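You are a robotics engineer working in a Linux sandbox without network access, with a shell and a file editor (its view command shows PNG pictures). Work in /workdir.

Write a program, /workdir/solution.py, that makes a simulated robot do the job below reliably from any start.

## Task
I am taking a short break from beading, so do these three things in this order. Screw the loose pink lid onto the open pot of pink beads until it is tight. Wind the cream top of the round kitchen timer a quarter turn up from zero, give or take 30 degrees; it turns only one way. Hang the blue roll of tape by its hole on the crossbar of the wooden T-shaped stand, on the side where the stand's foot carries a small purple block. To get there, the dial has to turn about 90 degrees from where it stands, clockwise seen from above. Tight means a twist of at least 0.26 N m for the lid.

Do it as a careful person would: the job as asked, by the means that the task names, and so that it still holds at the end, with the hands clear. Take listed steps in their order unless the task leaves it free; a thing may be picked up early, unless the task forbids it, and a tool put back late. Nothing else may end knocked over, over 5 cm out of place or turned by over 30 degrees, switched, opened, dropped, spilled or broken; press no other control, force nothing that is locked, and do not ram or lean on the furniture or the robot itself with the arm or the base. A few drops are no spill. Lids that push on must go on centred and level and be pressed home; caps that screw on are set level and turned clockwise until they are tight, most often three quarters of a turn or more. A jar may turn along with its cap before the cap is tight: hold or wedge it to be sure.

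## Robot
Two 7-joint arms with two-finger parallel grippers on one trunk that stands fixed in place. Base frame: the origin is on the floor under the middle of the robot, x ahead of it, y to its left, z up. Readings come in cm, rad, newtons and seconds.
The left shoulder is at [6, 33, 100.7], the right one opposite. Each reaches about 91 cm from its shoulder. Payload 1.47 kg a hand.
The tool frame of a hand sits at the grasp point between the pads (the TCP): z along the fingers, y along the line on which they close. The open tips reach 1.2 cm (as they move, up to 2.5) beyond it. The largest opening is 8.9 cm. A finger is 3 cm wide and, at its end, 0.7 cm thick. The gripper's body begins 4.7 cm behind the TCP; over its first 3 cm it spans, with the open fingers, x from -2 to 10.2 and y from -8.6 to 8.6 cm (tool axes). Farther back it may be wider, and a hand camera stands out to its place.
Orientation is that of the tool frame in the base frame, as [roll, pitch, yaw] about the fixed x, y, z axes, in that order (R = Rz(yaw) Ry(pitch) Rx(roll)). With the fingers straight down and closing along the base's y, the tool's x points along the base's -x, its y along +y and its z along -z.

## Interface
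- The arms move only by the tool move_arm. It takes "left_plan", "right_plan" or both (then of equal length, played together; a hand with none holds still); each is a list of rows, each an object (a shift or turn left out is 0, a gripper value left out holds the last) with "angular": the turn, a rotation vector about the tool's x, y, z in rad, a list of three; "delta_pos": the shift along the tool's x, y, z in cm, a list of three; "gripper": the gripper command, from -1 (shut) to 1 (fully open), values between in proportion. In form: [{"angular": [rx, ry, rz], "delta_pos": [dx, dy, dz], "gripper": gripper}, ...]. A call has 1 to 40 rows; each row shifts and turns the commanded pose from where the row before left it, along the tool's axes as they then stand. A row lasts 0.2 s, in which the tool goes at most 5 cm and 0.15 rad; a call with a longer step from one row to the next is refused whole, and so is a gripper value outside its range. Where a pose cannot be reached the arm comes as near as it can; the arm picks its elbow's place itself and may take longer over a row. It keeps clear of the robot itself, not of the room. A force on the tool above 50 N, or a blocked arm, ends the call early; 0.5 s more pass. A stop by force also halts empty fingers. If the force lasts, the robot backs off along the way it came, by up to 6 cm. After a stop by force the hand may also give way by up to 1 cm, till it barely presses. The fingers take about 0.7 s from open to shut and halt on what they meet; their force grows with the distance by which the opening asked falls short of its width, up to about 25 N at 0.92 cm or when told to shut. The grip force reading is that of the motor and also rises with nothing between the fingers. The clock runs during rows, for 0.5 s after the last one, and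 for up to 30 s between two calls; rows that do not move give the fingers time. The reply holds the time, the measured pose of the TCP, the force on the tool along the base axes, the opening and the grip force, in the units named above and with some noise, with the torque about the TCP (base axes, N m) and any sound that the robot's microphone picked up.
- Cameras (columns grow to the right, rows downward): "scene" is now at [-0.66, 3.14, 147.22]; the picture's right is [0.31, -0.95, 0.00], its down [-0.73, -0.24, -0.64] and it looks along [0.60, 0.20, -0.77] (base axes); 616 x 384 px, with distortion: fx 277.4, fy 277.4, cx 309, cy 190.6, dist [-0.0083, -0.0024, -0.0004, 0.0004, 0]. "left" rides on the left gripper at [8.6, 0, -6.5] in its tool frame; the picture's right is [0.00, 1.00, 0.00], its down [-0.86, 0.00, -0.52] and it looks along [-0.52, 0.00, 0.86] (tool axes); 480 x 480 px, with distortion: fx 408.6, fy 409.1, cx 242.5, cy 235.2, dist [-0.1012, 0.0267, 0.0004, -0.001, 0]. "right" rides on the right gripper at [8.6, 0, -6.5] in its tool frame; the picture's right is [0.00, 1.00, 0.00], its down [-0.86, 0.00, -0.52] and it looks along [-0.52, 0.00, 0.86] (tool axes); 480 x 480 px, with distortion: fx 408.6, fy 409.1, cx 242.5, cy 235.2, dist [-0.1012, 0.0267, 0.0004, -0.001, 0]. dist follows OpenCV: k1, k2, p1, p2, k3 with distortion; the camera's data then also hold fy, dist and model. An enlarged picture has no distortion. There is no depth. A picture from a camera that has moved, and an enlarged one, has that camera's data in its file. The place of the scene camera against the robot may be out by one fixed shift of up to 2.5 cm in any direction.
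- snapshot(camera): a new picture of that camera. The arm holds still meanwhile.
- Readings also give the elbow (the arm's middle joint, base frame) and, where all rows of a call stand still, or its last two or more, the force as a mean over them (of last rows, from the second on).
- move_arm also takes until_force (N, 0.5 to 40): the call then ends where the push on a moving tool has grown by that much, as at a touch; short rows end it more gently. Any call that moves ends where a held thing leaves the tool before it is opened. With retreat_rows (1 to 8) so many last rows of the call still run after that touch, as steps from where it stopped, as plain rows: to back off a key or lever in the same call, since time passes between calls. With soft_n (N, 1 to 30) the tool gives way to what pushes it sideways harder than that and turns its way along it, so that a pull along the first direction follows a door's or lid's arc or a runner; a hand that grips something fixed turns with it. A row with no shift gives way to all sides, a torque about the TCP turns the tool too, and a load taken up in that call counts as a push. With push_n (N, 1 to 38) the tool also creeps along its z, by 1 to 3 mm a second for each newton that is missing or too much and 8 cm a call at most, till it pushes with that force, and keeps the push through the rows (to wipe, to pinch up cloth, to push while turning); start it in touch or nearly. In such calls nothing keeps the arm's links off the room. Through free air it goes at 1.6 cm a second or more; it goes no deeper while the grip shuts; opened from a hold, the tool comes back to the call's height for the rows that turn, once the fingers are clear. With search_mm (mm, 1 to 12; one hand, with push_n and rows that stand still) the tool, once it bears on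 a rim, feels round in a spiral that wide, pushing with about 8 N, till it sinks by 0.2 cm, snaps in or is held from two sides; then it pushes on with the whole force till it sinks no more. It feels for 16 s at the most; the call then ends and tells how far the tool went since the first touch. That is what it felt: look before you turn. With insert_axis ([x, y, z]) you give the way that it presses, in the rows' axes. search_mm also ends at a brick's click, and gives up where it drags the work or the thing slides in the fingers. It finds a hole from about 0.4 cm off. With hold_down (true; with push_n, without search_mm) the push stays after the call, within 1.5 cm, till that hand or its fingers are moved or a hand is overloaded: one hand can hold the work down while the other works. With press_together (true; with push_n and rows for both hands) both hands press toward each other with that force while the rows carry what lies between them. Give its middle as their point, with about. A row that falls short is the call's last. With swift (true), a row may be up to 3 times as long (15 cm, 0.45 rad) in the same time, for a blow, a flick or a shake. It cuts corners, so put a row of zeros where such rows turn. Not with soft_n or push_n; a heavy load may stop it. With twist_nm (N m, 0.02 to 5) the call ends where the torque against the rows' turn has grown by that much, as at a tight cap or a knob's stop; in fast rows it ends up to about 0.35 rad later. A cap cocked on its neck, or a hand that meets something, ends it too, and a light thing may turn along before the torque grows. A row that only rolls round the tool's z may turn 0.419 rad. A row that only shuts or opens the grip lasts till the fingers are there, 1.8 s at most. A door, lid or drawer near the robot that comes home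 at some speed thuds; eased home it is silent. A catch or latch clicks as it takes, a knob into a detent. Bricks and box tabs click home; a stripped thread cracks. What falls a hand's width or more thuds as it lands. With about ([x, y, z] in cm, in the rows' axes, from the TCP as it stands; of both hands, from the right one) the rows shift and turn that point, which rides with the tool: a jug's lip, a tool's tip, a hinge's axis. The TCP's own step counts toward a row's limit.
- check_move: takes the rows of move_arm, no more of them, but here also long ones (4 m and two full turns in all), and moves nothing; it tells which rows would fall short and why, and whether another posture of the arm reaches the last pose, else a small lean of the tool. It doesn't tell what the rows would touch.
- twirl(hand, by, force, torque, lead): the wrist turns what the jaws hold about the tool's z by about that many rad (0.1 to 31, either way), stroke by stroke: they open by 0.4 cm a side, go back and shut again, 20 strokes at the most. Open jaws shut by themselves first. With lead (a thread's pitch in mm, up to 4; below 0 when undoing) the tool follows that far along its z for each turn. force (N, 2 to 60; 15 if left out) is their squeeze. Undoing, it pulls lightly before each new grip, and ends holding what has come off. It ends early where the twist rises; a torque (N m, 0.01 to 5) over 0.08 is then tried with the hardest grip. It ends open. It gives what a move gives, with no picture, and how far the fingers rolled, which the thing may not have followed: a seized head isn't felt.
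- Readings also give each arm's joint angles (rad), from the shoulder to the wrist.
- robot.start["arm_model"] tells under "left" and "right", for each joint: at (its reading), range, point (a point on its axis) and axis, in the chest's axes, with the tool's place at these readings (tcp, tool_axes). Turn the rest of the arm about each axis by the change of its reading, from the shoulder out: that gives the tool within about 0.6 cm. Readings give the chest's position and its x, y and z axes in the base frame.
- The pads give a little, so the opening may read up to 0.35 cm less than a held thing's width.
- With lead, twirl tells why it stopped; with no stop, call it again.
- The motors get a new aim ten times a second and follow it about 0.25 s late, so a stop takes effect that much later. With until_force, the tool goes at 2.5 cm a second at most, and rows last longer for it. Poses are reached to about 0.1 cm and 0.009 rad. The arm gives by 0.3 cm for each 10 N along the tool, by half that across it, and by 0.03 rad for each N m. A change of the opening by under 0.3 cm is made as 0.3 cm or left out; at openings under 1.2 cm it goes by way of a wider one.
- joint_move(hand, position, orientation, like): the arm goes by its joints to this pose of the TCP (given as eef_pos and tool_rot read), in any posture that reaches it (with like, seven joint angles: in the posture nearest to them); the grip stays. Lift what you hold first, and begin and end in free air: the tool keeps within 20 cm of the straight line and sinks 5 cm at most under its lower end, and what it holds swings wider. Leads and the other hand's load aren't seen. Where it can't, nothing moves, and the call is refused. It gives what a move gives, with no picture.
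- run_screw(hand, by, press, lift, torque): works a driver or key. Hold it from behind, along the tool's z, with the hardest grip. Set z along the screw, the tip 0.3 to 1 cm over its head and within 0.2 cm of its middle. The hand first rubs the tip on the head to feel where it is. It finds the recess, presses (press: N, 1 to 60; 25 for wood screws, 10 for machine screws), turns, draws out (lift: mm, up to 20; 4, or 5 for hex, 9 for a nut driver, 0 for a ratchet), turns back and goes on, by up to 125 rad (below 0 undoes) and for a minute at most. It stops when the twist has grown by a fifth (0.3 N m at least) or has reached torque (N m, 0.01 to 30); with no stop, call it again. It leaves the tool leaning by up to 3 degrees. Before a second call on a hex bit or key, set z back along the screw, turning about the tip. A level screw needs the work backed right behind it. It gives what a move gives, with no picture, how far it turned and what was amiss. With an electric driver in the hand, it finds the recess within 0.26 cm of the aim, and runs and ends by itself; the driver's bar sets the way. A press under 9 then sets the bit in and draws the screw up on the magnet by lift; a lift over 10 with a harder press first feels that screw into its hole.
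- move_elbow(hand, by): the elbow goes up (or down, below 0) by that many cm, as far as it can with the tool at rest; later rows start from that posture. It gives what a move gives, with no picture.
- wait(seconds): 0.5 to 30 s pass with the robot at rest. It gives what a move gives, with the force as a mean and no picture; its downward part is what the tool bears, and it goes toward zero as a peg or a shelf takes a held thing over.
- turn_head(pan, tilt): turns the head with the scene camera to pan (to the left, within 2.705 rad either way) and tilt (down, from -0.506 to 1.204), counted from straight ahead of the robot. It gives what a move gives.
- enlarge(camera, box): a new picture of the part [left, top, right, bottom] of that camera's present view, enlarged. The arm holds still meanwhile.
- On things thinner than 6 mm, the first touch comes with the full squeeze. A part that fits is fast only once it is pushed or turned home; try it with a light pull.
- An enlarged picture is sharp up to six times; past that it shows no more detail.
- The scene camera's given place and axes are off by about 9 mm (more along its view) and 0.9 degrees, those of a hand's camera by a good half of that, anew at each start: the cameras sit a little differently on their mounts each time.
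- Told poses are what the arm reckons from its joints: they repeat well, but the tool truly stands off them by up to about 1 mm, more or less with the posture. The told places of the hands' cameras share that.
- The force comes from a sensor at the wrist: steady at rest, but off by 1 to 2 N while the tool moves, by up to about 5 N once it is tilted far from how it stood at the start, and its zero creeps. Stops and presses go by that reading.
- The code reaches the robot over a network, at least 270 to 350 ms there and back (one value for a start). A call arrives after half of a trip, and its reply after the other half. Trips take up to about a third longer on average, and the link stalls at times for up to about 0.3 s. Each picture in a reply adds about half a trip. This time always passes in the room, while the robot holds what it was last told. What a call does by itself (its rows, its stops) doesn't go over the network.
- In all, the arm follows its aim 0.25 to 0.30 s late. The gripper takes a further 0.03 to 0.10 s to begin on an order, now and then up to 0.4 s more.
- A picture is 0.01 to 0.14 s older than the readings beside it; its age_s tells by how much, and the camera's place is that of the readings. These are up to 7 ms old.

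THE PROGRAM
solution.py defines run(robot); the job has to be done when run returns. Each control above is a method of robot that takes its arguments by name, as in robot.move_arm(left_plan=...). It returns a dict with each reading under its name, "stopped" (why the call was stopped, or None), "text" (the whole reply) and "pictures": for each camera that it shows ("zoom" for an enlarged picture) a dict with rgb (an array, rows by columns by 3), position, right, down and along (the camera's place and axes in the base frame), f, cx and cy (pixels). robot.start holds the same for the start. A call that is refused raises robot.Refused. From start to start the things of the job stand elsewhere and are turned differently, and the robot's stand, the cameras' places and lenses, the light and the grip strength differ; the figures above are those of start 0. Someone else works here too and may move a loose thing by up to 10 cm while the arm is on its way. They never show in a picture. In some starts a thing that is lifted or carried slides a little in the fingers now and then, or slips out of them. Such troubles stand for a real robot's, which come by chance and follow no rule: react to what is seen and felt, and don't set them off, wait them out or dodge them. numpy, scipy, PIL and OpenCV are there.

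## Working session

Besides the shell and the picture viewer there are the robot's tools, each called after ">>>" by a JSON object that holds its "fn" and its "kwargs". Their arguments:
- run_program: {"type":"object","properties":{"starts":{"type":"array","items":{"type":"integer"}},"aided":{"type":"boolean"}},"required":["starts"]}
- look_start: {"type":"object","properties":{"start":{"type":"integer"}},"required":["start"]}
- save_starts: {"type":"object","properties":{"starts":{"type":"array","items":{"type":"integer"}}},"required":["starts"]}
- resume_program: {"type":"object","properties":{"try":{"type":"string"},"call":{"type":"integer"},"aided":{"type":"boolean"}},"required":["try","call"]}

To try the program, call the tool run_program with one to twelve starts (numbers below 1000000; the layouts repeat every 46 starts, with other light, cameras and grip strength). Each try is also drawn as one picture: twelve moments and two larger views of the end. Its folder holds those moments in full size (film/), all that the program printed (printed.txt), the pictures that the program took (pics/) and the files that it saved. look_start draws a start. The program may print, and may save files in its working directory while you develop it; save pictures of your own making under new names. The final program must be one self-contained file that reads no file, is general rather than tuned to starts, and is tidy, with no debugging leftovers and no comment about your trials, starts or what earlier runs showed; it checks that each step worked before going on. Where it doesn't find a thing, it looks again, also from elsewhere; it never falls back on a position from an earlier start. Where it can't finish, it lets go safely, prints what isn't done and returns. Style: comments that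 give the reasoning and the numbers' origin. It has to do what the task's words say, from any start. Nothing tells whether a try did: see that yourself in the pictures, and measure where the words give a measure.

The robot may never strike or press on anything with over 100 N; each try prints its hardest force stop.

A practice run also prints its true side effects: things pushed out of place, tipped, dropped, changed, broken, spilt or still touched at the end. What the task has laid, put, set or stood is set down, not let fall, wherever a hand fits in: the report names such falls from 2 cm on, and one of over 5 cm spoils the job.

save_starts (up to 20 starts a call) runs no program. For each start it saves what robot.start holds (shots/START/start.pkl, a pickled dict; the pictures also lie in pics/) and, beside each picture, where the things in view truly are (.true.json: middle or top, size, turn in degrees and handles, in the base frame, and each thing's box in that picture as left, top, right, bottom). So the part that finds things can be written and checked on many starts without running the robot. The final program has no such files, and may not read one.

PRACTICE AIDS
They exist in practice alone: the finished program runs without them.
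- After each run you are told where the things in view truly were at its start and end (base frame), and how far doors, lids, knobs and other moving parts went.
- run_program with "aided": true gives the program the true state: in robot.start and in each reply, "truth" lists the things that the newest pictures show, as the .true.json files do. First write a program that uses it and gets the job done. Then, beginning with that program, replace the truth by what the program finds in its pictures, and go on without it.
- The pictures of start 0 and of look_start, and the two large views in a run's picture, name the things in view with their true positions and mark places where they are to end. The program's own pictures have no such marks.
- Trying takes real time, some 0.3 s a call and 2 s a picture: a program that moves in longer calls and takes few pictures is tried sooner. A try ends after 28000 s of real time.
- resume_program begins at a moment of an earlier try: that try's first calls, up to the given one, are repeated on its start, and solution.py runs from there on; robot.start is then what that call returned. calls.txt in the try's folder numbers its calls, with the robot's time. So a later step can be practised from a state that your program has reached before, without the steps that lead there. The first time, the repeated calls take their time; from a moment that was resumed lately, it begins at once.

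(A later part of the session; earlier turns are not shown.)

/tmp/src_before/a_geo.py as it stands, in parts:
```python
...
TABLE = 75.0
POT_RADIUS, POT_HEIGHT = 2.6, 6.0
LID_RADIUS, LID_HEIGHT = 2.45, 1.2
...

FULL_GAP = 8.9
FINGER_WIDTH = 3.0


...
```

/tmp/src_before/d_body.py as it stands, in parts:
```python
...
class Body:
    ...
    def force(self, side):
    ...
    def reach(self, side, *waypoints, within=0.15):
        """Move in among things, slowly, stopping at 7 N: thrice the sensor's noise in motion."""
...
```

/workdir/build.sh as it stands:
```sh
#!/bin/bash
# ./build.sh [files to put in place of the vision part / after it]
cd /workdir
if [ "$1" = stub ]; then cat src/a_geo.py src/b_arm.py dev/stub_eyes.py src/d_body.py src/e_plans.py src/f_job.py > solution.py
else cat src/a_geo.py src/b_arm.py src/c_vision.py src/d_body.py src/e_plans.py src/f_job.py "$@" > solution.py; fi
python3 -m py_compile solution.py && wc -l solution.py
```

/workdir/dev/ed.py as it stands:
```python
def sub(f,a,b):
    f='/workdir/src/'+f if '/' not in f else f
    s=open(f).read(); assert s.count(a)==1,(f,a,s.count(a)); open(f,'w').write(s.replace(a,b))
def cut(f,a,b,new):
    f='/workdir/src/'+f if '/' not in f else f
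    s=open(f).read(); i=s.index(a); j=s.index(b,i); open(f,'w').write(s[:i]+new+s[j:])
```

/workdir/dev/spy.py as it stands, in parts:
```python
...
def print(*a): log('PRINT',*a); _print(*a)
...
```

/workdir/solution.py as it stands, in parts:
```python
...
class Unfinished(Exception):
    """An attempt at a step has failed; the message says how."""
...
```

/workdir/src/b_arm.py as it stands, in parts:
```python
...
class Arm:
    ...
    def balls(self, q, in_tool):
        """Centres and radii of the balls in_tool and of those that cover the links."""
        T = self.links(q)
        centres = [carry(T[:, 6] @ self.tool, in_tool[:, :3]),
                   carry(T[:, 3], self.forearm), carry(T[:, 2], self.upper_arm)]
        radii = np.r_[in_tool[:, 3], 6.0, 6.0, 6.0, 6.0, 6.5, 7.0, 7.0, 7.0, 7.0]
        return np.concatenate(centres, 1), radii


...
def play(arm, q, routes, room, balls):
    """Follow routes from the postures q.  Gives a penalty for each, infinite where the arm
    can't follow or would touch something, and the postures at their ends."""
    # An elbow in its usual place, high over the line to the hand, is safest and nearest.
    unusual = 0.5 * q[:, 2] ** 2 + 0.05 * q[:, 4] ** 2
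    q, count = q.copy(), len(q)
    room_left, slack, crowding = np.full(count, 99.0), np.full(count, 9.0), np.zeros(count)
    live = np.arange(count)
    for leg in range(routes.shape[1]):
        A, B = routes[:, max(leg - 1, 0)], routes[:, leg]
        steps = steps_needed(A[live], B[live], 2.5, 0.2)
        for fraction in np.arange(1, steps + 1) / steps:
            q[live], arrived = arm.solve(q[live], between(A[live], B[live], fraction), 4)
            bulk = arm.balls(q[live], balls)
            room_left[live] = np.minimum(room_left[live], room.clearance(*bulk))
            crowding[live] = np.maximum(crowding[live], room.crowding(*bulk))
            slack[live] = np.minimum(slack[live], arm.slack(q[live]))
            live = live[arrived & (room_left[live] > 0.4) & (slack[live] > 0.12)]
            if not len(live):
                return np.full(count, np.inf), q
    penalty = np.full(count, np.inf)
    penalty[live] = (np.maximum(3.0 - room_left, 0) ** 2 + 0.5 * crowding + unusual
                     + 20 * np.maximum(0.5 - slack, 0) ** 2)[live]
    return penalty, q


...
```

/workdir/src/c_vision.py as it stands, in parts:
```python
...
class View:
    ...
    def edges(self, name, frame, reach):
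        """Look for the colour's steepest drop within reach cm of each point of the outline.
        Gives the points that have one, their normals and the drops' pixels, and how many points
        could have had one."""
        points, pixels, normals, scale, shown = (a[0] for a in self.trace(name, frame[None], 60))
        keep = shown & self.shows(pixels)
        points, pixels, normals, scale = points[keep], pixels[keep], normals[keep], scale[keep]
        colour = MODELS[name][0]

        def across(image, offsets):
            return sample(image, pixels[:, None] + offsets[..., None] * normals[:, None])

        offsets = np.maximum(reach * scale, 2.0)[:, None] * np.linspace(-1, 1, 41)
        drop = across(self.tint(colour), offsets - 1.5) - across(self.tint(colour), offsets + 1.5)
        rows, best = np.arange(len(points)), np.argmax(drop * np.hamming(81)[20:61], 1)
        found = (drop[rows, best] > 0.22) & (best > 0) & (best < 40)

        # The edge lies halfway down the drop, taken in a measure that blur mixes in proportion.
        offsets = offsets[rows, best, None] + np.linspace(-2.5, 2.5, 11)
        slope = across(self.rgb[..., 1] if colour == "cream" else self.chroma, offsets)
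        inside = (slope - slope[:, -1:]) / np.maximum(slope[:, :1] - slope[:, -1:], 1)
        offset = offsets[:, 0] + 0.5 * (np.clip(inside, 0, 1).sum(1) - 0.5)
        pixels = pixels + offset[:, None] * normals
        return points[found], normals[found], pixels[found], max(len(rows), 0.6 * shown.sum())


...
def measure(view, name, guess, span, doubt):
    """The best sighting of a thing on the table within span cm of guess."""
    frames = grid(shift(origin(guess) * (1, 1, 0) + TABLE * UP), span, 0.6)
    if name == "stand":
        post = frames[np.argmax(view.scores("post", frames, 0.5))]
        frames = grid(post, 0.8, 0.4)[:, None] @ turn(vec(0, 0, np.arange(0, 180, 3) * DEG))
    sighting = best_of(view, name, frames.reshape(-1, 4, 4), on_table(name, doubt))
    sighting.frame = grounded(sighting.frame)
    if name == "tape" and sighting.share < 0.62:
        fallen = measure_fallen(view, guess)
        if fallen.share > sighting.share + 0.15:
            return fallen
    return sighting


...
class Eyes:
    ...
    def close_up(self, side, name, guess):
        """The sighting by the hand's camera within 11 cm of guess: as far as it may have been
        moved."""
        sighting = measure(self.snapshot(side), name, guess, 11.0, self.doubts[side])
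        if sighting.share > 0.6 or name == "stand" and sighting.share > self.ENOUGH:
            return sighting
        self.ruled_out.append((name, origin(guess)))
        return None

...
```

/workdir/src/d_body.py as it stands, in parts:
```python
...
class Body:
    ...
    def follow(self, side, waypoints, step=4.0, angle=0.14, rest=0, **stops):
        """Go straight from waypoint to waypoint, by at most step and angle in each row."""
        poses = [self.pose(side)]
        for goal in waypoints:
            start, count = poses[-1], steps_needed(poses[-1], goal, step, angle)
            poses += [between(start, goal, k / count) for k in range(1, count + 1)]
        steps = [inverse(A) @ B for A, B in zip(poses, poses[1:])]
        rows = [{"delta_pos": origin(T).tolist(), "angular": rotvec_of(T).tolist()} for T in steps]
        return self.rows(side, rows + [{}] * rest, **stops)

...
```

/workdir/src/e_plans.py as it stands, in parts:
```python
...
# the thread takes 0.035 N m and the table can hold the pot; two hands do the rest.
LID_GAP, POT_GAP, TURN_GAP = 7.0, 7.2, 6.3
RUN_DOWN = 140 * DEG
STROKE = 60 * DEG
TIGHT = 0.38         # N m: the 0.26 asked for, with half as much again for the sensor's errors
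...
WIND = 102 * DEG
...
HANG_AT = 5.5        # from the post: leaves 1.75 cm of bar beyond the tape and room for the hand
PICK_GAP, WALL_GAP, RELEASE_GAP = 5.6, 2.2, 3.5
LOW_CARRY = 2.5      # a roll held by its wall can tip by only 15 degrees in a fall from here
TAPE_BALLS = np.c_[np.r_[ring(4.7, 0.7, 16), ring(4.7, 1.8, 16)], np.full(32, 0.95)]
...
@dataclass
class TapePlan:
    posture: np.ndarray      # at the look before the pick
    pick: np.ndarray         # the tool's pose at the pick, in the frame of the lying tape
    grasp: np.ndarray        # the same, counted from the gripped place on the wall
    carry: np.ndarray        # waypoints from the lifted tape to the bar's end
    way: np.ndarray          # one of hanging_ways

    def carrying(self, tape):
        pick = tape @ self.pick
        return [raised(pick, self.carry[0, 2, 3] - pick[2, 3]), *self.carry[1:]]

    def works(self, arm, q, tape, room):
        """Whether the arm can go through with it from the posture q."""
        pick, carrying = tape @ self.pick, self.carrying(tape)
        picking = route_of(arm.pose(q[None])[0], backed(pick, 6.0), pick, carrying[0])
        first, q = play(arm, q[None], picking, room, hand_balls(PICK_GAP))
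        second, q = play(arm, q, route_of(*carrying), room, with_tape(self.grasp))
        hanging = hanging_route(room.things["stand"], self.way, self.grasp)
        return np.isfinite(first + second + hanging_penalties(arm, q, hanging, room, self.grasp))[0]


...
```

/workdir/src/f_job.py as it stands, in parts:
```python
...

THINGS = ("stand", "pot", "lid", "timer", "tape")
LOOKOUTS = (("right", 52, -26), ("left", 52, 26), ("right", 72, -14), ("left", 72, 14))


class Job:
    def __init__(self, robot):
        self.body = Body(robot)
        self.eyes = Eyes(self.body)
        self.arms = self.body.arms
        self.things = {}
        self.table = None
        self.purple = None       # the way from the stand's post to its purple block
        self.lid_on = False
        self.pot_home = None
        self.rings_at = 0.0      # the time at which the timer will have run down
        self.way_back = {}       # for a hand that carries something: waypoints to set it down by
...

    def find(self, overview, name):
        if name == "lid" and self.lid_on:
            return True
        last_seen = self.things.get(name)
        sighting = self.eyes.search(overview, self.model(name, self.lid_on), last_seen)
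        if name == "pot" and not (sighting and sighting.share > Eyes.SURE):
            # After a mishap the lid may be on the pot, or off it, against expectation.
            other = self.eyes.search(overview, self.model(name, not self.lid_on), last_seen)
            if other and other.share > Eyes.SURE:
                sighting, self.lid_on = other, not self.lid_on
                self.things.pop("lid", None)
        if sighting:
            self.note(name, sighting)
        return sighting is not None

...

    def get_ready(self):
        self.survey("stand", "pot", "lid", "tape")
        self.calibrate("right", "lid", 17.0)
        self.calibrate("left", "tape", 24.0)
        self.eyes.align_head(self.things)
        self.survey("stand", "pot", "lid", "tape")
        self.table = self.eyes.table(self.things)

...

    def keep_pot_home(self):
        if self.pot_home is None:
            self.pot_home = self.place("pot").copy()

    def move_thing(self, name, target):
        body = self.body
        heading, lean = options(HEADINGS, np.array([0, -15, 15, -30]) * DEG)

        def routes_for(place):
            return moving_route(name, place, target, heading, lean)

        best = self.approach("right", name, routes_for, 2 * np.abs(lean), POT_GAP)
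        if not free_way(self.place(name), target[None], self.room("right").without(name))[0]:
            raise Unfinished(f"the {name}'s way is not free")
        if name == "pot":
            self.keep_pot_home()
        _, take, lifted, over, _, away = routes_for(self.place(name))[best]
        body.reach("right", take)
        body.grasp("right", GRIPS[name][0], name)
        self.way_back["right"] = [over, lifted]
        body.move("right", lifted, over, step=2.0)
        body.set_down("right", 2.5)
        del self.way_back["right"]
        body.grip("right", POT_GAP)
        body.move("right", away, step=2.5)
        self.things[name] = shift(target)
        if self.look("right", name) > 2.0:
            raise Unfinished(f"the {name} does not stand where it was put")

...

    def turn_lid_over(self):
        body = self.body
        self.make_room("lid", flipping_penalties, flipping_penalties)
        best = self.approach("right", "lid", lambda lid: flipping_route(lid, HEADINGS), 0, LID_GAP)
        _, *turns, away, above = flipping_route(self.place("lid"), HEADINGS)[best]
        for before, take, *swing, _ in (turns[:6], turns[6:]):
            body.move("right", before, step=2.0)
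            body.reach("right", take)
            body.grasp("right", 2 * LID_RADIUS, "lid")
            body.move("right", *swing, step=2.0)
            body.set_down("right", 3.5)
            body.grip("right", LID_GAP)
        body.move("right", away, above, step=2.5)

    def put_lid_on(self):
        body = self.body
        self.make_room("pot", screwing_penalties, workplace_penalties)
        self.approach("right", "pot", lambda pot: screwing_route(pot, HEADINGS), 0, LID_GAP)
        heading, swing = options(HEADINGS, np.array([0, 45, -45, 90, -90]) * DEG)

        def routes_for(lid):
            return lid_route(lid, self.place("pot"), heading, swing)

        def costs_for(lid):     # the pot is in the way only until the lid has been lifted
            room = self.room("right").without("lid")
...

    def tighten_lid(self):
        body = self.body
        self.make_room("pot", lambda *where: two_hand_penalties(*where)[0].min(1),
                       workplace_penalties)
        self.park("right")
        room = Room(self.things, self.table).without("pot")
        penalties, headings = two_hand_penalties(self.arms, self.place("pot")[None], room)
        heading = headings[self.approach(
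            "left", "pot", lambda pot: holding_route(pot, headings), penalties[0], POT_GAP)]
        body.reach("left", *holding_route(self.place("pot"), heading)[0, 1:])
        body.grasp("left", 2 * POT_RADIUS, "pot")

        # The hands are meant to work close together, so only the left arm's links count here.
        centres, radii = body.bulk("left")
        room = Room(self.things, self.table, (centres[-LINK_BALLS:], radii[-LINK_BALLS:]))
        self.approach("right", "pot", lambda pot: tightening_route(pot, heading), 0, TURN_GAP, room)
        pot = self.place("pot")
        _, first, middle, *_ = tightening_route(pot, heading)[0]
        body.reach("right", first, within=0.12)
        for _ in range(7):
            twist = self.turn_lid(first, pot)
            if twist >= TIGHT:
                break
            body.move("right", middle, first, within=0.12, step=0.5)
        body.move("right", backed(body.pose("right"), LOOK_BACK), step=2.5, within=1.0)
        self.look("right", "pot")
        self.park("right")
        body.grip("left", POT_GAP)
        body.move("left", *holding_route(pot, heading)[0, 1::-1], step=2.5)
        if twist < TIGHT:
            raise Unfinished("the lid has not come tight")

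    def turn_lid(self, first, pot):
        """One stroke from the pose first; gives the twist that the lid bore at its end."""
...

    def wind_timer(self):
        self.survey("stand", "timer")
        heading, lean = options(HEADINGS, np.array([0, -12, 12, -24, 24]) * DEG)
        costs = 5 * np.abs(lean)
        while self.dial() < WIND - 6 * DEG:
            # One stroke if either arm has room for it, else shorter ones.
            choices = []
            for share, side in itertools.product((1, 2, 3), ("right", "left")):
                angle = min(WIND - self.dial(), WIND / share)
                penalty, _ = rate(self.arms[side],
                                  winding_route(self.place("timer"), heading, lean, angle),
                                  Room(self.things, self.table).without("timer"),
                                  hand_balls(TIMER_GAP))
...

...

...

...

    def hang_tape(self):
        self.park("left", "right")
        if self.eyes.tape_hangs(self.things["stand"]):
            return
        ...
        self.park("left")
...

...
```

```bash
cd /workdir; python3 - <<'E'
import sys; sys.path.insert(0,'dev')
from ed import *
sub('a_geo.py','POT_RADIUS, POT_HEIGHT = 2.6, 6.0','POT_RADIUS = 2.6')
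sub('a_geo.py','''FULL_GAP = 8.9
FINGER_WIDTH = 3.0
''','''# From the robot's description.
FULL_GAP = 8.9
FINGER_WIDTH = 3.0
''')
sub('b_arm.py','''        radii = np.r_[in_tool[:, 3], 6.0,''','''        # The links are about 10 cm thick; the balls are wider, to close the gaps between them.
        radii = np.r_[in_tool[:, 3], 6.0,''')
sub('b_arm.py','''    can't follow or would touch something, and the postures at their ends."""''','''    can't follow or would touch something, and the postures at their ends.

    Things are measured to 0.3 cm, so a route needs 0.4 cm of room; 3 cm is all that it can want.
    """''')
sub('c_vision.py','''        found = (drop[rows, best] > 0.22) & (best > 0) & (best < 40)
''','''        # Grain makes drops of 0.1; one at an end of the reach belongs to an edge beyond it.
        found = (drop[rows, best] > 0.22) & (best > 0) & (best < 40)
''')
sub('c_vision.py','''    if name == "tape" and sighting.share < 0.62:
''','''    if name == "tape" and sighting.share < 0.62:      # lying flat, it shows seven tenths or more
''')
sub('c_vision.py','''        """The sighting by the hand's camera within 11 cm of guess: as far as it may have been
        moved."""''','''        """The sighting by the hand's camera within 11 cm of guess: as far as it may have been
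        moved.  From above, the lid fits the pot's model by 0.55; the stand hides much of itself."""''')
sub('d_body.py','''        """Go straight from waypoint to waypoint, by at most step and angle in each row."""''','''        """Go straight from waypoint to waypoint, by at most step and angle in each row (the robot
        allows 5 cm and 0.15 rad), and then stand still for rest rows, which steadies the force."""''')
sub('e_plans.py','''LID_GAP, POT_GAP, TURN_GAP = 7.0, 7.2, 6.3
''','''LID_GAP, POT_GAP = 7.0, 7.2      # openings with 1 cm to spare on either side
TURN_GAP = 6.3                   # less, to stay clear of the steadying hand's fingers
''')
sub('e_plans.py','''PICK_GAP, WALL_GAP, RELEASE_GAP = 5.6, 2.2, 3.5
''','''PICK_GAP, WALL_GAP, RELEASE_GAP = 5.6, 2.2, 3.5      # openings: round its wall, on it, leaving it
''')
sub('e_plans.py','''class TapePlan:
''','''class TapePlan:
    """How the left hand takes the tape, in one grasp, from the table to the bar."""
''')
sub('f_job.py','''THINGS = ("stand", "pot", "lid", "timer", "tape")
''','''THINGS = ("stand", "pot", "lid", "timer", "tape")
# From 48 cm up a hand's camera sees 28 cm to each side, so these cover all within the arms' reach.
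''')
sub('f_job.py','''class Job:
''','''class Job:
    """The steps of the job, and what is known of the table's state."""

''')
sub('f_job.py','''    def find(self, overview, name):
''','''    def find(self, overview, name):
        """Search a picture for a thing; gives whether its place is known from that."""
''')
sub('f_job.py','''    def get_ready(self):
''','''    def get_ready(self):
        """The lid must meet the neck within 1.5 mm, so all three cameras are calibrated first."""
''')
sub('f_job.py','''    def keep_pot_home(self):
''','''    def keep_pot_home(self):
        """Remember where the pot stood before this robot first shifted it."""
''')
sub('f_job.py','''    def move_thing(self, name, target):
''','''    def move_thing(self, name, target):
        """Carry the pot or the lid to another spot on the table, and look that it stands there."""
''')
sub('f_job.py','''    def turn_lid_over(self):
''','''    def turn_lid_over(self):
        """For a lid that has fallen and lies with its inside up."""
''')
sub('f_job.py','''    def put_lid_on(self):
''','''    def put_lid_on(self):
        """Measure pot and lid, set the lid on the neck, start its thread, and look at the result."""
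''')
sub('f_job.py','''    def tighten_lid(self):
''','''    def tighten_lid(self):
        """The left hand holds the pot while the right one turns the lid until it bears TIGHT."""
''')
sub('f_job.py','''        for _ in range(7):
            twist''','''        for _ in range(7):       # more than the whole thread
            twist''')
sub('f_job.py','''    def wind_timer(self):
''','''    def wind_timer(self):
        """Wind the timer up to WIND, from wherever it stands by now, with the better placed arm."""
''')
sub('f_job.py','''    def hang_tape(self):
''','''    def hang_tape(self):
        """Hang the tape up, unless a failed try has left it hanging, and look that it hangs."""
''')
E
./build.sh; awk 'length>100{print FILENAME": "FNR": "length}' src/*.py; grep -n -i -E "trial|debug|start [0-9]|earlier|run showed|truth|aided|open\(|pickle" solution.py; grep -n "^# -----" solution.py; sed -n '/^class Body/,/^class Body/p;' solution.py | head -2; grep -n -B3 "^# -------" solution.py | head -50
```

```text
2013 solution.py
src/f_job.py: 256: 101
41:# --------------------------------------------------------------------------- geometry
146:# --------------------------------------------------------------------------- the arm
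258:# --------------------------------------------------------------------------- planning
427:# --------------------------------------------------------------------------- seeing
943:# --------------------------------------------------------------------------- moving
1063:# --------------------------------------------------------------------------- ways to do the steps
1435:# --------------------------------------------------------------------------- the job
class Body:
    """The robot's controls, with its latest readings."""
38-    """An attempt at a step has failed; the message says how."""
39-
40-
41:# --------------------------------------------------------------------------- geometry
--
143-    return radius * level(np.arange(count) * 2 * math.pi / count) + height * UP
144-
145-
146:# --------------------------------------------------------------------------- the arm
--
255-        return np.concatenate(centres, 1), radii
256-
257-
258:# --------------------------------------------------------------------------- planning
--
424-
425-
426-
427:# --------------------------------------------------------------------------- seeing
--
940-                  @ shift(-TAPE_WIDTH / 2 * UP))
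941-        # The bar and the tape's own rim hide up to half of its outline; a bare bar gives none.
942-        return best_of(view, "tape", frames, (0.3, 0.3, 0.3, 0.1, 0.1, 0)).share > 0.3
943:# --------------------------------------------------------------------------- moving
--
1060-            q = corner
1061-
1062-
1063:# --------------------------------------------------------------------------- ways to do the steps
--
1432-                    least, plan = costs[i], found
1433-    return plan
1434-
1435:# --------------------------------------------------------------------------- the job
```

```bash
cd /workdir; python3 - <<'E'
import sys; sys.path.insert(0,'dev')
from ed import *
sub('f_job.py','"""Measure pot and lid, set the lid on the neck, start its thread, and look at the result."""','"""Measure pot and lid, set the lid on the neck, start its thread, and look at it."""')
import glob
for f in sorted(glob.glob('src/[a-f]_*.py')):
    s=open(f).read().strip('\n')+'\n'
    open(f,'w').write(s if 'a_geo' in f else '\n\n'+s)
E
./build.sh; awk 'length>100{print FILENAME": "FNR": "length}' solution.py; grep -c "" solution.py; python3 - <<'E'
import re
s=open('/workdir/solution.py').read()
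print(len(re.findall(r'\n\n\n\n',s)), len(re.findall(r' +\n',s)))
E
```

```text
2015 solution.py
2015
0 0
```

>>> {"fn": "run_program", "kwargs": {"starts": [186,200,210], "aided": true}}

```text
start 186: the program ran to its end; ended at 380 s after 216 calls; force stops 0; side effects: none; picture: runs/037_start186/film.png
truly, at the start (base frame, cm): pink bead pot middle [37.5, -14.1, 78.0], turned -94.0 degrees; dial middle [68.7, -19.5, 79.8], turned to 0.0 degrees (shut 0.0, open 355.0); masking tape middle [37.9, 28.6, 76.2], turned -170.0 degrees; stand's bar top [52.4, 10.3, 92.8], turned 135.0 degrees; bracelet stand middle [56.0, 6.8, 85.1], turned 135.0 degrees; loom base middle [52.8, 7.6, 76.8], turned 135.0 degrees; lid middle [55.0, 29.5, 77.8], turned -90.0 degrees; loose blue loom band middle [51.5, -30.0, 75.1]; loose blue loom band middle [49.4, -32.1, 75.1]; C-clip middle [54.7, 22.9, 75.1], turned -27.0 degrees; loom hook middle [58.8, -14.2, 75.3], turned 48.0 degrees; loose blue loom band middle [51.8, -31.9, 75.2]; lid middle [33.0, -40.0, 75.6], turned -90.0 degrees; clip tub middle [55.0, 29.5, 76.5], turned -90.0 degrees; loose blue loom band middle [53.1, -32.9, 75.1]; loose blue loom band middle [52.5, -33.8, 75.1]
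truly, at the end (base frame, cm): pink bead pot middle [38.2, -13.4, 78.0], turned -105.0 degrees; dial middle [68.7, -19.7, 79.8], turned to 91.7 degrees (shut 0.0, open 355.0); masking tape middle [52.0, 10.7, 89.0], turned -152.0 degrees; stand's bar top [52.4, 10.4, 92.8], turned 135.0 degrees
truly, parts that move: dial turns from 0 (shut) to 355 (open) degrees: 0 at the start, 0 to 101 on the way, 91.7 at the end; kitchen scale tare button slides from 0 (shut) to 2 (open) mm: -0 at the start, -0 to -0 on the way, -0 at the end; tool drawer slides from 0 (shut) to 280 (open) mm: 0 at the start, 0 to 0 on the way, 0 at the end; band drawer slides from 0 (shut) to 280 (open) mm: 0 at the start, 0 to 0 on the way, 0 at the end; band box lid turns from 0 (shut) to 115 (open) degrees: 115 at the start, 115 to 115 on the way, 115 at the end
All is done.

start 200: the program ran to its end; ended at 321 s after 190 calls; force stops 0; side effects: none; picture: runs/037_start200/film.png
truly, at the start (base frame, cm): pink bead pot middle [54.4, -13.3, 78.0], turned -159.0 degrees; dial middle [59.7, 1.9, 79.8], turned to 0.0 degrees (shut 0.0, open 355.0); masking tape middle [67.3, 29.9, 76.2], turned 109.0 degrees; stand's bar top [82.5, 20.0, 92.8], turned -84.0 degrees; kitchen timer middle [59.7, 1.9, 76.7], turned -44.0 degrees
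truly, at the end (base frame, cm): pink bead pot middle [55.3, -13.1, 78.0], turned -179.0 degrees; dial middle [59.8, 1.8, 79.8], turned to 92.7 degrees (shut 0.0, open 355.0); masking tape middle [82.6, 19.7, 89.0], turned 173.0 degrees; stand's bar top [82.5, 20.0, 92.8], turned -84.0 degrees
truly, parts that move: dial turns from 0 (shut) to 355 (open) degrees: 0 at the start, 0 to 100.4 on the way, 92.7 at the end; tool drawer slides from 0 (shut) to 280 (open) mm: 0 at the start, 0 to 0 on the way, 0 at the end; band drawer slides from 0 (shut) to 280 (open) mm: 0 at the start, 0 to 0 on the way, 0 at the end
All is done.

start 210: the program ran to its end; ended at 383 s after 217 calls; force stops 0; side effects: none; picture: runs/037_start210/film.png
truly, at the start (base frame, cm): pink bead pot middle [72.4, -25.2, 78.0], turned -76.0 degrees; dial middle [62.0, -14.8, 79.8], turned to 0.0 degrees (shut 0.0, open 355.0); masking tape middle [62.0, 26.3, 76.2], turned -128.0 degrees; stand's bar top [61.7, 3.2, 92.8], turned -174.0 degrees; lid middle [58.0, -25.0, 75.6], turned -90.0 degrees; kitchen timer middle [62.0, -14.8, 76.7], turned -23.0 degrees; bracelet stand middle [66.7, 3.7, 85.1], turned -174.0 degrees; loose blue loom band middle [74.9, -21.0, 75.1]; loose blue loom band middle [74.4, -17.2, 75.1]; loom base middle [64.0, 1.8, 76.8], turned -174.0 degrees; tool drawer middle [64.2, -23.0, 65.1], slid to 0.0 (shut 0.0, open 28.0)
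truly, at the end (base frame, cm): pink bead pot middle [72.7, -25.6, 78.0], turned -90.0 degrees; dial middle [62.1, -15.2, 79.8], turned to 95.8 degrees (shut 0.0, open 355.0); masking tape middle [61.2, 3.1, 88.9], turned 57.0 degrees; stand's bar top [61.7, 3.2, 92.8], turned -174.0 degrees
truly, parts that move: dial turns from 0 (shut) to 355 (open) degrees: 0 at the start, 0 to 102.8 on the way, 95.8 at the end; tool drawer slides from 0 (shut) to 280 (open) mm: 0 at the start, 0 to 0 on the way, 0 at the end; band drawer slides from 0 (shut) to 280 (open) mm: 0 at the start, 0 to 0 on the way, 0 at the end; band box lid turns from 0 (shut) to 115 (open) degrees: 115 at the start, 115 to 115 on the way, 115 at the end
All is done.
```

```bash
cd /workdir; ls runs/037_start200 runs/037_start200/pics | head -20; sed -n '118,126p' runs/037_start200/calls.txt | cut -c1-400
```

```text
runs/037_start200:
calls.txt
film
film.png
pics
printed.txt
solution.py

runs/037_start200/pics:
000_left.json
000_left.png
000_right.json
000_right.png
000_scene.json
000_scene.png
010_scene.json
010_scene.png
011_zoom.json
011_zoom.png
012_zoom.json
118 188.7 s move_arm
119 190.2 s move_arm
120 192.7 s move_arm
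121 194.5 s move_arm
122 196.2 s move_arm
123 197.6 s move_arm
124 199.1 s move_arm
125 200.6 s move_arm
126 201.8 s move_arm
```

```bash
cd /workdir; python3 - <<'E'
import sys; sys.path.insert(0,'dev')
from ed import *
sub('f_job.py','''            raise Unfinished("the lid has not come tight")
''','''            raise Unfinished("the lid has not come tight")
        print(f"The lid is tight: it bore {twist:.2f} N m.")
''')
E
./build.sh; cp solution.py /tmp/solution_v1.py; md5sum solution.py
```

```text
2016 solution.py
f656baaa2dec3ffe9514b5918b27995d  solution.py
```

>>> {"fn": "run_program", "kwargs": {"starts": [34,35,36,37,38,39,40,41,42,43,44,45]}}

```text
start 34: the program ran to its end; ended at 744 s after 474 calls; force stops 0; side effects: none; picture: runs/038_start34/film.png
truly, at the start (base frame, cm): pink bead pot middle [62.7, -3.8, 78.0], turned 150.0 degrees; dial middle [79.0, 15.6, 79.8], turned to 0.0 degrees (shut 0.0, open 355.0); masking tape middle [55.9, 37.0, 76.2], turned 31.0 degrees; stand's bar top [66.6, 13.1, 92.8], turned 7.0 degrees; bracelet stand middle [61.6, 12.5, 85.1], turned 7.0 degrees; loom base middle [64.2, 14.5, 76.8], turned 7.0 degrees; lid middle [58.0, -20.0, 75.6], turned -90.0 degrees
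truly, at the end (base frame, cm): pink bead pot middle [63.0, -3.6, 78.0], turned 136.0 degrees; dial middle [79.3, 15.2, 79.8], turned to 85.2 degrees (shut 0.0, open 355.0); masking tape middle [95.3, 14.7, 78.5], turned 153.0 degrees; stand's bar top [66.6, 13.1, 92.8], turned 7.0 degrees
truly, parts that move: dial turns from 0 (shut) to 355 (open) degrees: 0 at the start, 0 to 97.3 on the way, 85.2 at the end; tool drawer slides from 0 (shut) to 280 (open) mm: 0 at the start, 0 to 0 on the way, 0 at the end; band drawer slides from 0 (shut) to 280 (open) mm: 0 at the start, 0 to 0 on the way, 0 at the end; kitchen scale tare button slides from 0 (shut) to 2 (open) mm: -0 at the start, -0 to -0 on the way, -0 at the end
The lid is tight: it bore 0.41 N m.
While trying to hang up the tape: the tape is not seen where it should be.
While trying to hang up the tape: it slipped from the fingers.
While trying to hang up the tape: found no way to bring the tape to the bar.
While trying to hang up the tape: found no way to bring the tape to the bar.
While trying to hang up the tape: the timer is not seen where it should be.
While trying to hang up the tape: found no way to bring the tape to the bar.
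While trying to hang up the tape: found no way to bring the tape to the bar.
While trying to hang up the tape: found no way to bring the tape to the bar.
Not done: hang up the tape.

start 35: the program ran to its end; ended at 325 s after 190 calls; force stops 0; side effects: none; picture: runs/038_start35/film.png
truly, at the start (base frame, cm): pink bead pot middle [55.9, -14.4, 78.0], turned -44.0 degrees; dial middle [67.3, -27.7, 79.8], turned to 0.0 degrees (shut 0.0, open 355.0); masking tape middle [56.4, 30.7, 76.2], turned -20.0 degrees; stand's bar top [61.9, -0.3, 92.8], turned -89.0 degrees; bracelet stand middle [61.8, 4.7, 85.1], turned -89.0 degrees; lid middle [58.0, -25.0, 75.6], turned -90.0 degrees; loom base middle [63.5, 1.9, 76.8], turned -89.0 degrees; kitchen timer middle [67.3, -27.7, 76.7], turned 54.0 degrees; loose blue loom band middle [74.9, -21.0, 75.1]; loose blue loom band middle [74.4, -17.2, 75.1]; tool drawer middle [64.2, -23.0, 65.1], slid to 0.0 (shut 0.0, open 28.0); loose blue loom band middle [76.7, -21.1, 75.1]; sorting bowl middle [80.0, -40.0, 76.9], turned -90.0 degrees; loose blue loom band middle [77.5, -18.8, 75.1]; loose blue loom band middle [76.8, -16.9, 75.2]; loose blue loom band middle [78.1, -17.9, 75.1]
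truly, at the end (base frame, cm): pink bead pot middle [56.2, -14.3, 78.0], turned -50.0 degrees; dial middle [66.9, -28.0, 79.8], turned to 93.5 degrees (shut 0.0, open 355.0); masking tape middle [61.9, -1.1, 89.0], turned -24.0 degrees; stand's bar top [61.9, -0.3, 92.8], turned -89.0 degrees
truly, parts that move: dial turns from 0 (shut) to 355 (open) degrees: 0 at the start, 0 to 100.5 on the way, 93.5 at the end; tool drawer slides from 0 (shut) to 280 (open) mm: 0 at the start, 0 to 0 on the way, 0 at the end; band drawer slides from 0 (shut) to 280 (open) mm: 0 at the start, 0 to 0 on the way, 0 at the end; kitchen scale tare button slides from 0 (shut) to 2 (open) mm: -0 at the start, -0 to -0 on the way, -0 at the end
The lid is tight: it bore 0.49 N m.
All is done.

start 36: the program ran to its end; ended at 455 s after 386 calls; force stops 0; side effects: none; picture: runs/038_start36/film.png
truly, at the start (base frame, cm): pink bead pot middle [54.2, -5.9, 78.0], turned 168.0 degrees; dial middle [87.2, 11.4, 79.8], turned to 0.0 degrees (shut 0.0, open 355.0); masking tape middle [71.5, 31.3, 76.2], turned -40.0 degrees; stand's bar top [71.6, 11.8, 92.8], turned 108.0 degrees; lid middle [63.0, -25.0, 75.6], turned -90.0 degrees
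truly, at the end (base frame, cm): pink bead pot middle [54.7, -6.1, 78.0], turned 151.0 degrees; dial middle [87.2, 11.4, 79.8], turned to 0.0 degrees (shut 0.0, open 355.0); masking tape middle [71.5, 31.3, 76.2], turned -40.0 degrees; stand's bar top [71.6, 11.8, 92.8], turned 108.0 degrees
truly, parts that move: dial turns from 0 (shut) to 355 (open) degrees: 0 at the start, 0 to 0 on the way, 0 at the end; tool drawer slides from 0 (shut) to 280 (open) mm: 0 at the start, 0 to 0 on the way, 0 at the end; band drawer slides from 0 (shut) to 280 (open) mm: 0 at the start, 0 to 0 on the way, 0 at the end
The lid is tight: it bore 0.42 N m.
While trying to wind the timer: the timer is not seen where it should be.
While trying to wind the timer: the timer is not seen where it should be.
While trying to wind the timer: the timer is not seen where it should be.
While trying to wind the timer: found no way to work on the timer.
While trying to wind the timer: found no way to work on the timer.
While trying to wind the timer: found no way to work on the timer.
While trying to wind the timer: found no way to work on the timer.
While trying to wind the timer: found no way to work on the timer.
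Not done: wind the timer, hang up the tape.

start 37: the program ran to its end; ended at 305 s after 181 calls; force stops 0; side effects: none; picture: runs/038_start37/film.png
truly, at the start (base frame, cm): pink bead pot middle [52.2, -11.2, 78.0], turned -180.0 degrees; dial middle [66.0, -34.3, 79.8], turned to 0.0 degrees (shut 0.0, open 355.0); masking tape middle [54.3, 22.4, 76.2], turned 22.0 degrees; stand's bar top [76.1, 23.7, 92.8], turned 100.0 degrees; lid middle [58.0, -30.0, 75.6], turned -90.0 degrees; kitchen timer middle [66.0, -34.3, 76.7], turned -123.0 degrees; loose blue loom band middle [74.4, -22.2, 75.1]
truly, at the end (base frame, cm): pink bead pot middle [52.4, -11.1, 78.0], turned 177.0 degrees; dial middle [65.7, -34.5, 79.8], turned to 92.6 degrees (shut 0.0, open 355.0); masking tape middle [75.9, 24.6, 89.0], turned -152.0 degrees; stand's bar top [76.1, 23.7, 92.8], turned 100.0 degrees
truly, parts that move: dial turns from 0 (shut) to 355 (open) degrees: 0 at the start, 0 to 99.8 on the way, 92.6 at the end; tool drawer slides from 0 (shut) to 280 (open) mm: 0 at the start, 0 to 0 on the way, 0 at the end; band drawer slides from 0 (shut) to 280 (open) mm: 0 at the start, 0 to 0 on the way, 0 at the end
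The lid is tight: it bore 0.44 N m.
All is done.

start 38: the program ran to its end; ended at 372 s after 210 calls; force stops 0; side effects: none; picture: runs/038_start38/film.png
truly, at the start (base frame, cm): pink bead pot middle [76.7, -34.0, 78.0], turned 71.0 degrees; dial middle [60.2, -21.2, 79.8], turned to 0.0 degrees (shut 0.0, open 355.0); masking tape middle [59.8, 25.5, 76.2], turned -16.0 degrees; stand's bar top [69.0, -1.0, 92.8], turned 62.0 degrees; bracelet stand middle [66.6, -5.4, 85.1], turned 62.0 degrees; loom base middle [66.5, -2.1, 76.8], turned 62.0 degrees
truly, at the end (base frame, cm): pink bead pot middle [77.3, -34.1, 78.0], turned 58.0 degrees; dial middle [60.2, -21.2, 79.8], turned to 93.3 degrees (shut 0.0, open 355.0); masking tape middle [69.2, -0.4, 89.0], turned -14.0 degrees; stand's bar top [69.0, -1.0, 92.8], turned 62.0 degrees
truly, parts that move: dial turns from 0 (shut) to 355 (open) degrees: 0 at the start, 0 to 99.6 on the way, 93.3 at the end; tool drawer slides from 0 (shut) to 280 (open) mm: 0 at the start, 0 to 0 on the way, 0 at the end; band drawer slides from 0 (shut) to 280 (open) mm: 0 at the start, 0 to 0 on the way, 0 at the end; band box lid turns from 0 (shut) to 115 (open) degrees: 115 at the start, 115 to 115 on the way, 115 at the end
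The lid is tight: it bore 0.39 N m.
All is done.

start 39: the program ran to its end; ended at 525 s after 338 calls; force stops 0; side effects: none; picture: runs/038_start39/film.png
truly, at the start (base frame, cm): pink bead pot middle [65.0, -38.6, 78.0], turned -60.0 degrees; dial middle [81.8, 15.2, 79.8], turned to 0.0 degrees (shut 0.0, open 355.0); masking tape middle [59.6, 36.4, 76.2], turned 118.0 degrees; stand's bar top [65.8, 14.3, 92.8], turned 96.0 degrees; lid middle [58.0, -25.0, 75.6], turned -90.0 degrees; bracelet stand middle [66.3, 9.3, 85.1], turned 96.0 degrees; loom base middle [64.3, 11.9, 76.8], turned 96.0 degrees; loose blue loom band middle [74.4, -17.2, 75.1]; loose blue loom band middle [74.9, -21.0, 75.1]
truly, at the end (base frame, cm): pink bead pot middle [65.7, -38.7, 78.0], turned -74.0 degrees; dial middle [81.5, 14.4, 79.8], turned to 98.5 degrees (shut 0.0, open 355.0); masking tape middle [65.7, 14.9, 88.9], turned 41.0 degrees; stand's bar top [65.8, 14.3, 92.8], turned 96.0 degrees
truly, parts that move: dial turns from 0 (shut) to 355 (open) degrees: 0 at the start, 0 to 105.7 on the way, 98.5 at the end; tool drawer slides from 0 (shut) to 280 (open) mm: 0 at the start, 0 to 0 on the way, 0 at the end; kitchen scale tare button slides from 0 (shut) to 2 (open) mm: -0 at the start, -0 to -0 on the way, -0 at the end; band drawer slides from 0 (shut) to 280 (open) mm: 0 at the start, 0 to 0 on the way, 0 at the end
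The lid is tight: it bore 0.42 N m.
While trying to wind the timer: found no way to work on the timer.
While trying to wind the timer: the timer is not seen where it should be.
All is done.

start 40: the program ran to its end; ended at 357 s after 216 calls; force stops 0; side effects: none; picture: runs/038_start40/film.png
truly, at the start (base frame, cm): pink bead pot middle [71.1, -27.3, 78.0], turned 34.0 degrees; dial middle [61.3, -6.6, 79.8], turned to 0.0 degrees (shut 0.0, open 355.0); masking tape middle [57.9, 35.0, 76.2], turned 52.0 degrees; stand's bar top [78.2, 17.0, 92.8], turned 141.0 degrees
truly, at the end (base frame, cm): pink bead pot middle [71.4, -27.7, 78.0], turned 15.0 degrees; dial middle [61.3, -7.1, 79.8], turned to 95.3 degrees (shut 0.0, open 355.0); masking tape middle [78.0, 17.2, 89.0], turned 38.0 degrees; stand's bar top [78.2, 17.0, 92.8], turned 141.0 degrees
truly, parts that move: dial turns from 0 (shut) to 355 (open) degrees: 0 at the start, 0 to 101.7 on the way, 95.3 at the end; tool drawer slides from 0 (shut) to 280 (open) mm: 0 at the start, 0 to 0 on the way, 0 at the end; band drawer slides from 0 (shut) to 280 (open) mm: 0 at the start, 0 to 0 on the way, 0 at the end; band box lid turns from 0 (shut) to 115 (open) degrees: 115 at the start, 115 to 115 on the way, 115 at the end; kitchen scale tare button slides from 0 (shut) to 2 (open) mm: -0 at the start, -0 to -0 on the way, -0 at the end
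The lid is tight: it bore 0.43 N m.
All is done.

start 41: the program ran to its end; ended at 314 s after 188 calls; force stops 0; side effects: none; picture: runs/038_start41/film.png
truly, at the start (base frame, cm): pink bead pot middle [63.9, 7.3, 78.0], turned 114.0 degrees; dial middle [77.5, -5.3, 79.8], turned to 0.0 degrees (shut 0.0, open 355.0); masking tape middle [62.5, 43.1, 76.2], turned 67.0 degrees; stand's bar top [77.0, 31.3, 92.8], turned 91.0 degrees; lid middle [63.0, -20.0, 75.6], turned -90.0 degrees; bracelet stand middle [77.1, 26.3, 85.1], turned 91.0 degrees; loom base middle [75.4, 29.1, 76.8], turned 91.0 degrees
truly, at the end (base frame, cm): pink bead pot middle [64.1, 7.2, 78.0], turned 108.0 degrees; dial middle [77.4, -5.5, 79.8], turned to 97.0 degrees (shut 0.0, open 355.0); masking tape middle [77.0, 32.1, 89.0], turned 14.0 degrees; stand's bar top [77.0, 31.3, 92.8], turned 91.0 degrees
truly, parts that move: dial turns from 0 (shut) to 355 (open) degrees: 0 at the start, 0 to 103.7 on the way, 97 at the end; tool drawer slides from 0 (shut) to 280 (open) mm: 0 at the start, 0 to 0 on the way, 0 at the end; band drawer slides from 0 (shut) to 280 (open) mm: 0 at the start, 0 to 0 on the way, 0 at the end; kitchen scale tare button slides from 0 (shut) to 2 (open) mm: -0 at the start, -0 to -0 on the way, -0 at the end; band box lid turns from 0 (shut) to 115 (open) degrees: 115 at the start, 115 to 115 on the way, 115 at the end
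The lid is tight: it bore 0.44 N m.
All is done.

start 42: the program ran to its end; ended at 556 s after 451 calls; force stops 0; side effects: none; picture: runs/038_start42/film.png
truly, at the start (base frame, cm): pink bead pot middle [75.3, -25.8, 78.0], turned 108.0 degrees; dial middle [86.3, 18.8, 79.8], turned to 0.0 degrees (shut 0.0, open 355.0); masking tape middle [59.8, 42.5, 76.2], turned 8.0 degrees; stand's bar top [70.4, 17.8, 92.8], turned 55.0 degrees; bracelet stand middle [67.5, 13.7, 85.1], turned 55.0 degrees; loom base middle [67.8, 17.0, 76.8], turned 55.0 degrees
truly, at the end (base frame, cm): pink bead pot middle [75.3, -25.7, 78.0], turned 98.0 degrees; dial middle [86.3, 18.8, 79.8], turned to 0.0 degrees (shut 0.0, open 355.0); masking tape middle [59.8, 42.5, 76.2], turned 8.0 degrees; stand's bar top [70.4, 17.8, 92.8], turned 55.0 degrees
truly, parts that move: dial turns from 0 (shut) to 355 (open) degrees: 0 at the start, 0 to 0 on the way, 0 at the end; tool drawer slides from 0 (shut) to 280 (open) mm: 0 at the start, 0 to 0 on the way, 0 at the end; band drawer slides from 0 (shut) to 280 (open) mm: 0 at the start, 0 to 0 on the way, 0 at the end; kitchen scale tare button slides from 0 (shut) to 2 (open) mm: -0 at the start, -0 to -0 on the way, -0 at the end; band box lid turns from 0 (shut) to 115 (open) degrees: 115 at the start, 115 to 115 on the way, 115 at the end
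The lid is tight: it bore 0.43 N m.
While trying to wind the timer: found no way to work on the timer.
While trying to wind the timer: found no way to work on the timer.
While trying to wind the timer: the timer is not seen where it should be.
While trying to wind the timer: found no way to work on the timer.
While trying to wind the timer: found no way to work on the timer.
While trying to wind the timer: found no way to work on the timer.
While trying to wind the timer: found no way to work on the timer.
While trying to wind the timer: the timer is not seen where it should be.
Not done: wind the timer, hang up the tape.

start 43: the program ran to its end; ended at 369 s after 211 calls; force stops 0; side effects: none; picture: runs/038_start43/film.png
truly, at the start (base frame, cm): pink bead pot middle [62.1, -18.0, 78.0], turned 138.0 degrees; dial middle [73.4, -32.9, 79.8], turned to 0.0 degrees (shut 0.0, open 355.0); masking tape middle [55.0, 20.9, 76.2], turned 176.0 degrees; stand's bar top [55.4, 1.7, 92.8], turned -157.0 degrees; bracelet stand middle [60.0, 3.6, 85.1], turned -157.0 degrees; loom base middle [58.0, 1.0, 76.8], turned -157.0 degrees; lid middle [53.0, -30.0, 75.6], turned -90.0 degrees; loom hook middle [78.8, -4.2, 75.3], turned 48.0 degrees; C-clip middle [76.3, 30.5, 75.1], turned -46.0 degrees; C-clip middle [74.7, 32.9, 75.1], turned -27.0 degrees; loose blue loom band middle [71.5, -20.0, 75.1]
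truly, at the end (base frame, cm): pink bead pot middle [63.0, -17.9, 78.0], turned 122.0 degrees; dial middle [73.6, -33.3, 79.8], turned to 90.6 degrees (shut 0.0, open 355.0); masking tape middle [55.0, 1.5, 89.0], turned 137.0 degrees; stand's bar top [55.4, 1.6, 92.8], turned -157.0 degrees
truly, parts that move: dial turns from 0 (shut) to 355 (open) degrees: 0 at the start, 0 to 97.3 on the way, 90.6 at the end; tool drawer slides from 0 (shut) to 280 (open) mm: 0 at the start, 0 to 0 on the way, 0 at the end; band drawer slides from 0 (shut) to 280 (open) mm: 0 at the start, 0 to 0 on the way, 0 at the end
The lid is tight: it bore 0.40 N m.
All is done.

start 44: the program ran to its end; ended at 377 s after 221 calls; force stops 0; side effects: none; picture: runs/038_start44/film.png
truly, at the start (base frame, cm): pink bead pot middle [81.7, -22.0, 78.0], turned 86.0 degrees; dial middle [60.8, -6.8, 79.8], turned to 0.0 degrees (shut 0.0, open 355.0); masking tape middle [69.1, 45.6, 76.2], turned 179.0 degrees; stand's bar top [77.9, 13.6, 92.8], turned -1.0 degrees; lid middle [63.0, -20.0, 75.6], turned -90.0 degrees; kitchen timer middle [60.8, -6.8, 76.7], turned -127.0 degrees; bracelet stand middle [72.9, 13.7, 85.1], turned -1.0 degrees
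truly, at the end (base frame, cm): pink bead pot middle [81.1, -22.3, 78.0], turned 69.0 degrees; dial middle [60.7, -7.2, 79.8], turned to 97.4 degrees (shut 0.0, open 355.0); masking tape middle [78.4, 13.7, 89.1], turned 62.0 degrees; stand's bar top [78.0, 13.7, 92.8], turned 0.0 degrees
truly, parts that move: dial turns from 0 (shut) to 355 (open) degrees: 0 at the start, 0 to 104.1 on the way, 97.4 at the end; tool drawer slides from 0 (shut) to 280 (open) mm: 0 at the start, 0 to 0 on the way, 0 at the end; kitchen scale tare button slides from 0 (shut) to 2 (open) mm: -0 at the start, -0 to -0 on the way, -0 at the end; band drawer slides from 0 (shut) to 280 (open) mm: 0 at the start, 0 to 0 on the way, 0 at the end; band box lid turns from 0 (shut) to 115 (open) degrees: 115 at the start, 115 to 115 on the way, 115 at the end
The lid is tight: it bore 0.45 N m.
All is done.

start 45: the program ran to its end; ended at 367 s after 210 calls; force stops 0; side effects: none; picture: runs/038_start45/film.png
truly, at the start (base frame, cm): pink bead pot middle [55.0, -2.6, 78.0], turned -60.0 degrees; dial middle [66.2, -17.2, 79.8], turned to 0.0 degrees (shut 0.0, open 355.0); masking tape middle [64.7, 26.3, 76.2], turned -76.0 degrees; stand's bar top [69.1, -2.2, 92.8], turned -90.0 degrees; lid middle [58.0, -30.0, 75.6], turned -90.0 degrees; bracelet stand middle [69.1, 2.8, 85.1], turned -90.0 degrees; kitchen timer middle [66.2, -17.2, 76.7], turned -129.0 degrees; loom base middle [70.8, 0.0, 76.8], turned -90.0 degrees; loose blue loom band middle [74.4, -22.2, 75.1]
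truly, at the end (base frame, cm): pink bead pot middle [55.7, -2.2, 78.0], turned -75.0 degrees; dial middle [66.3, -17.2, 79.8], turned to 88.5 degrees (shut 0.0, open 355.0); masking tape middle [69.1, -1.5, 88.9], turned 174.0 degrees; stand's bar top [69.1, -2.2, 92.8], turned -90.0 degrees
truly, parts that move: dial turns from 0 (shut) to 355 (open) degrees: 0 at the start, 0 to 98.3 on the way, 88.5 at the end; tool drawer slides from 0 (shut) to 280 (open) mm: 0 at the start, 0 to 0 on the way, 0 at the end; band drawer slides from 0 (shut) to 280 (open) mm: 0 at the start, 0 to 0 on the way, 0 at the end; kitchen scale tare button slides from 0 (shut) to 2 (open) mm: -0 at the start, -0 to -0 on the way, -0 at the end
The lid is tight: it bore 0.41 N m.
All is done.
```

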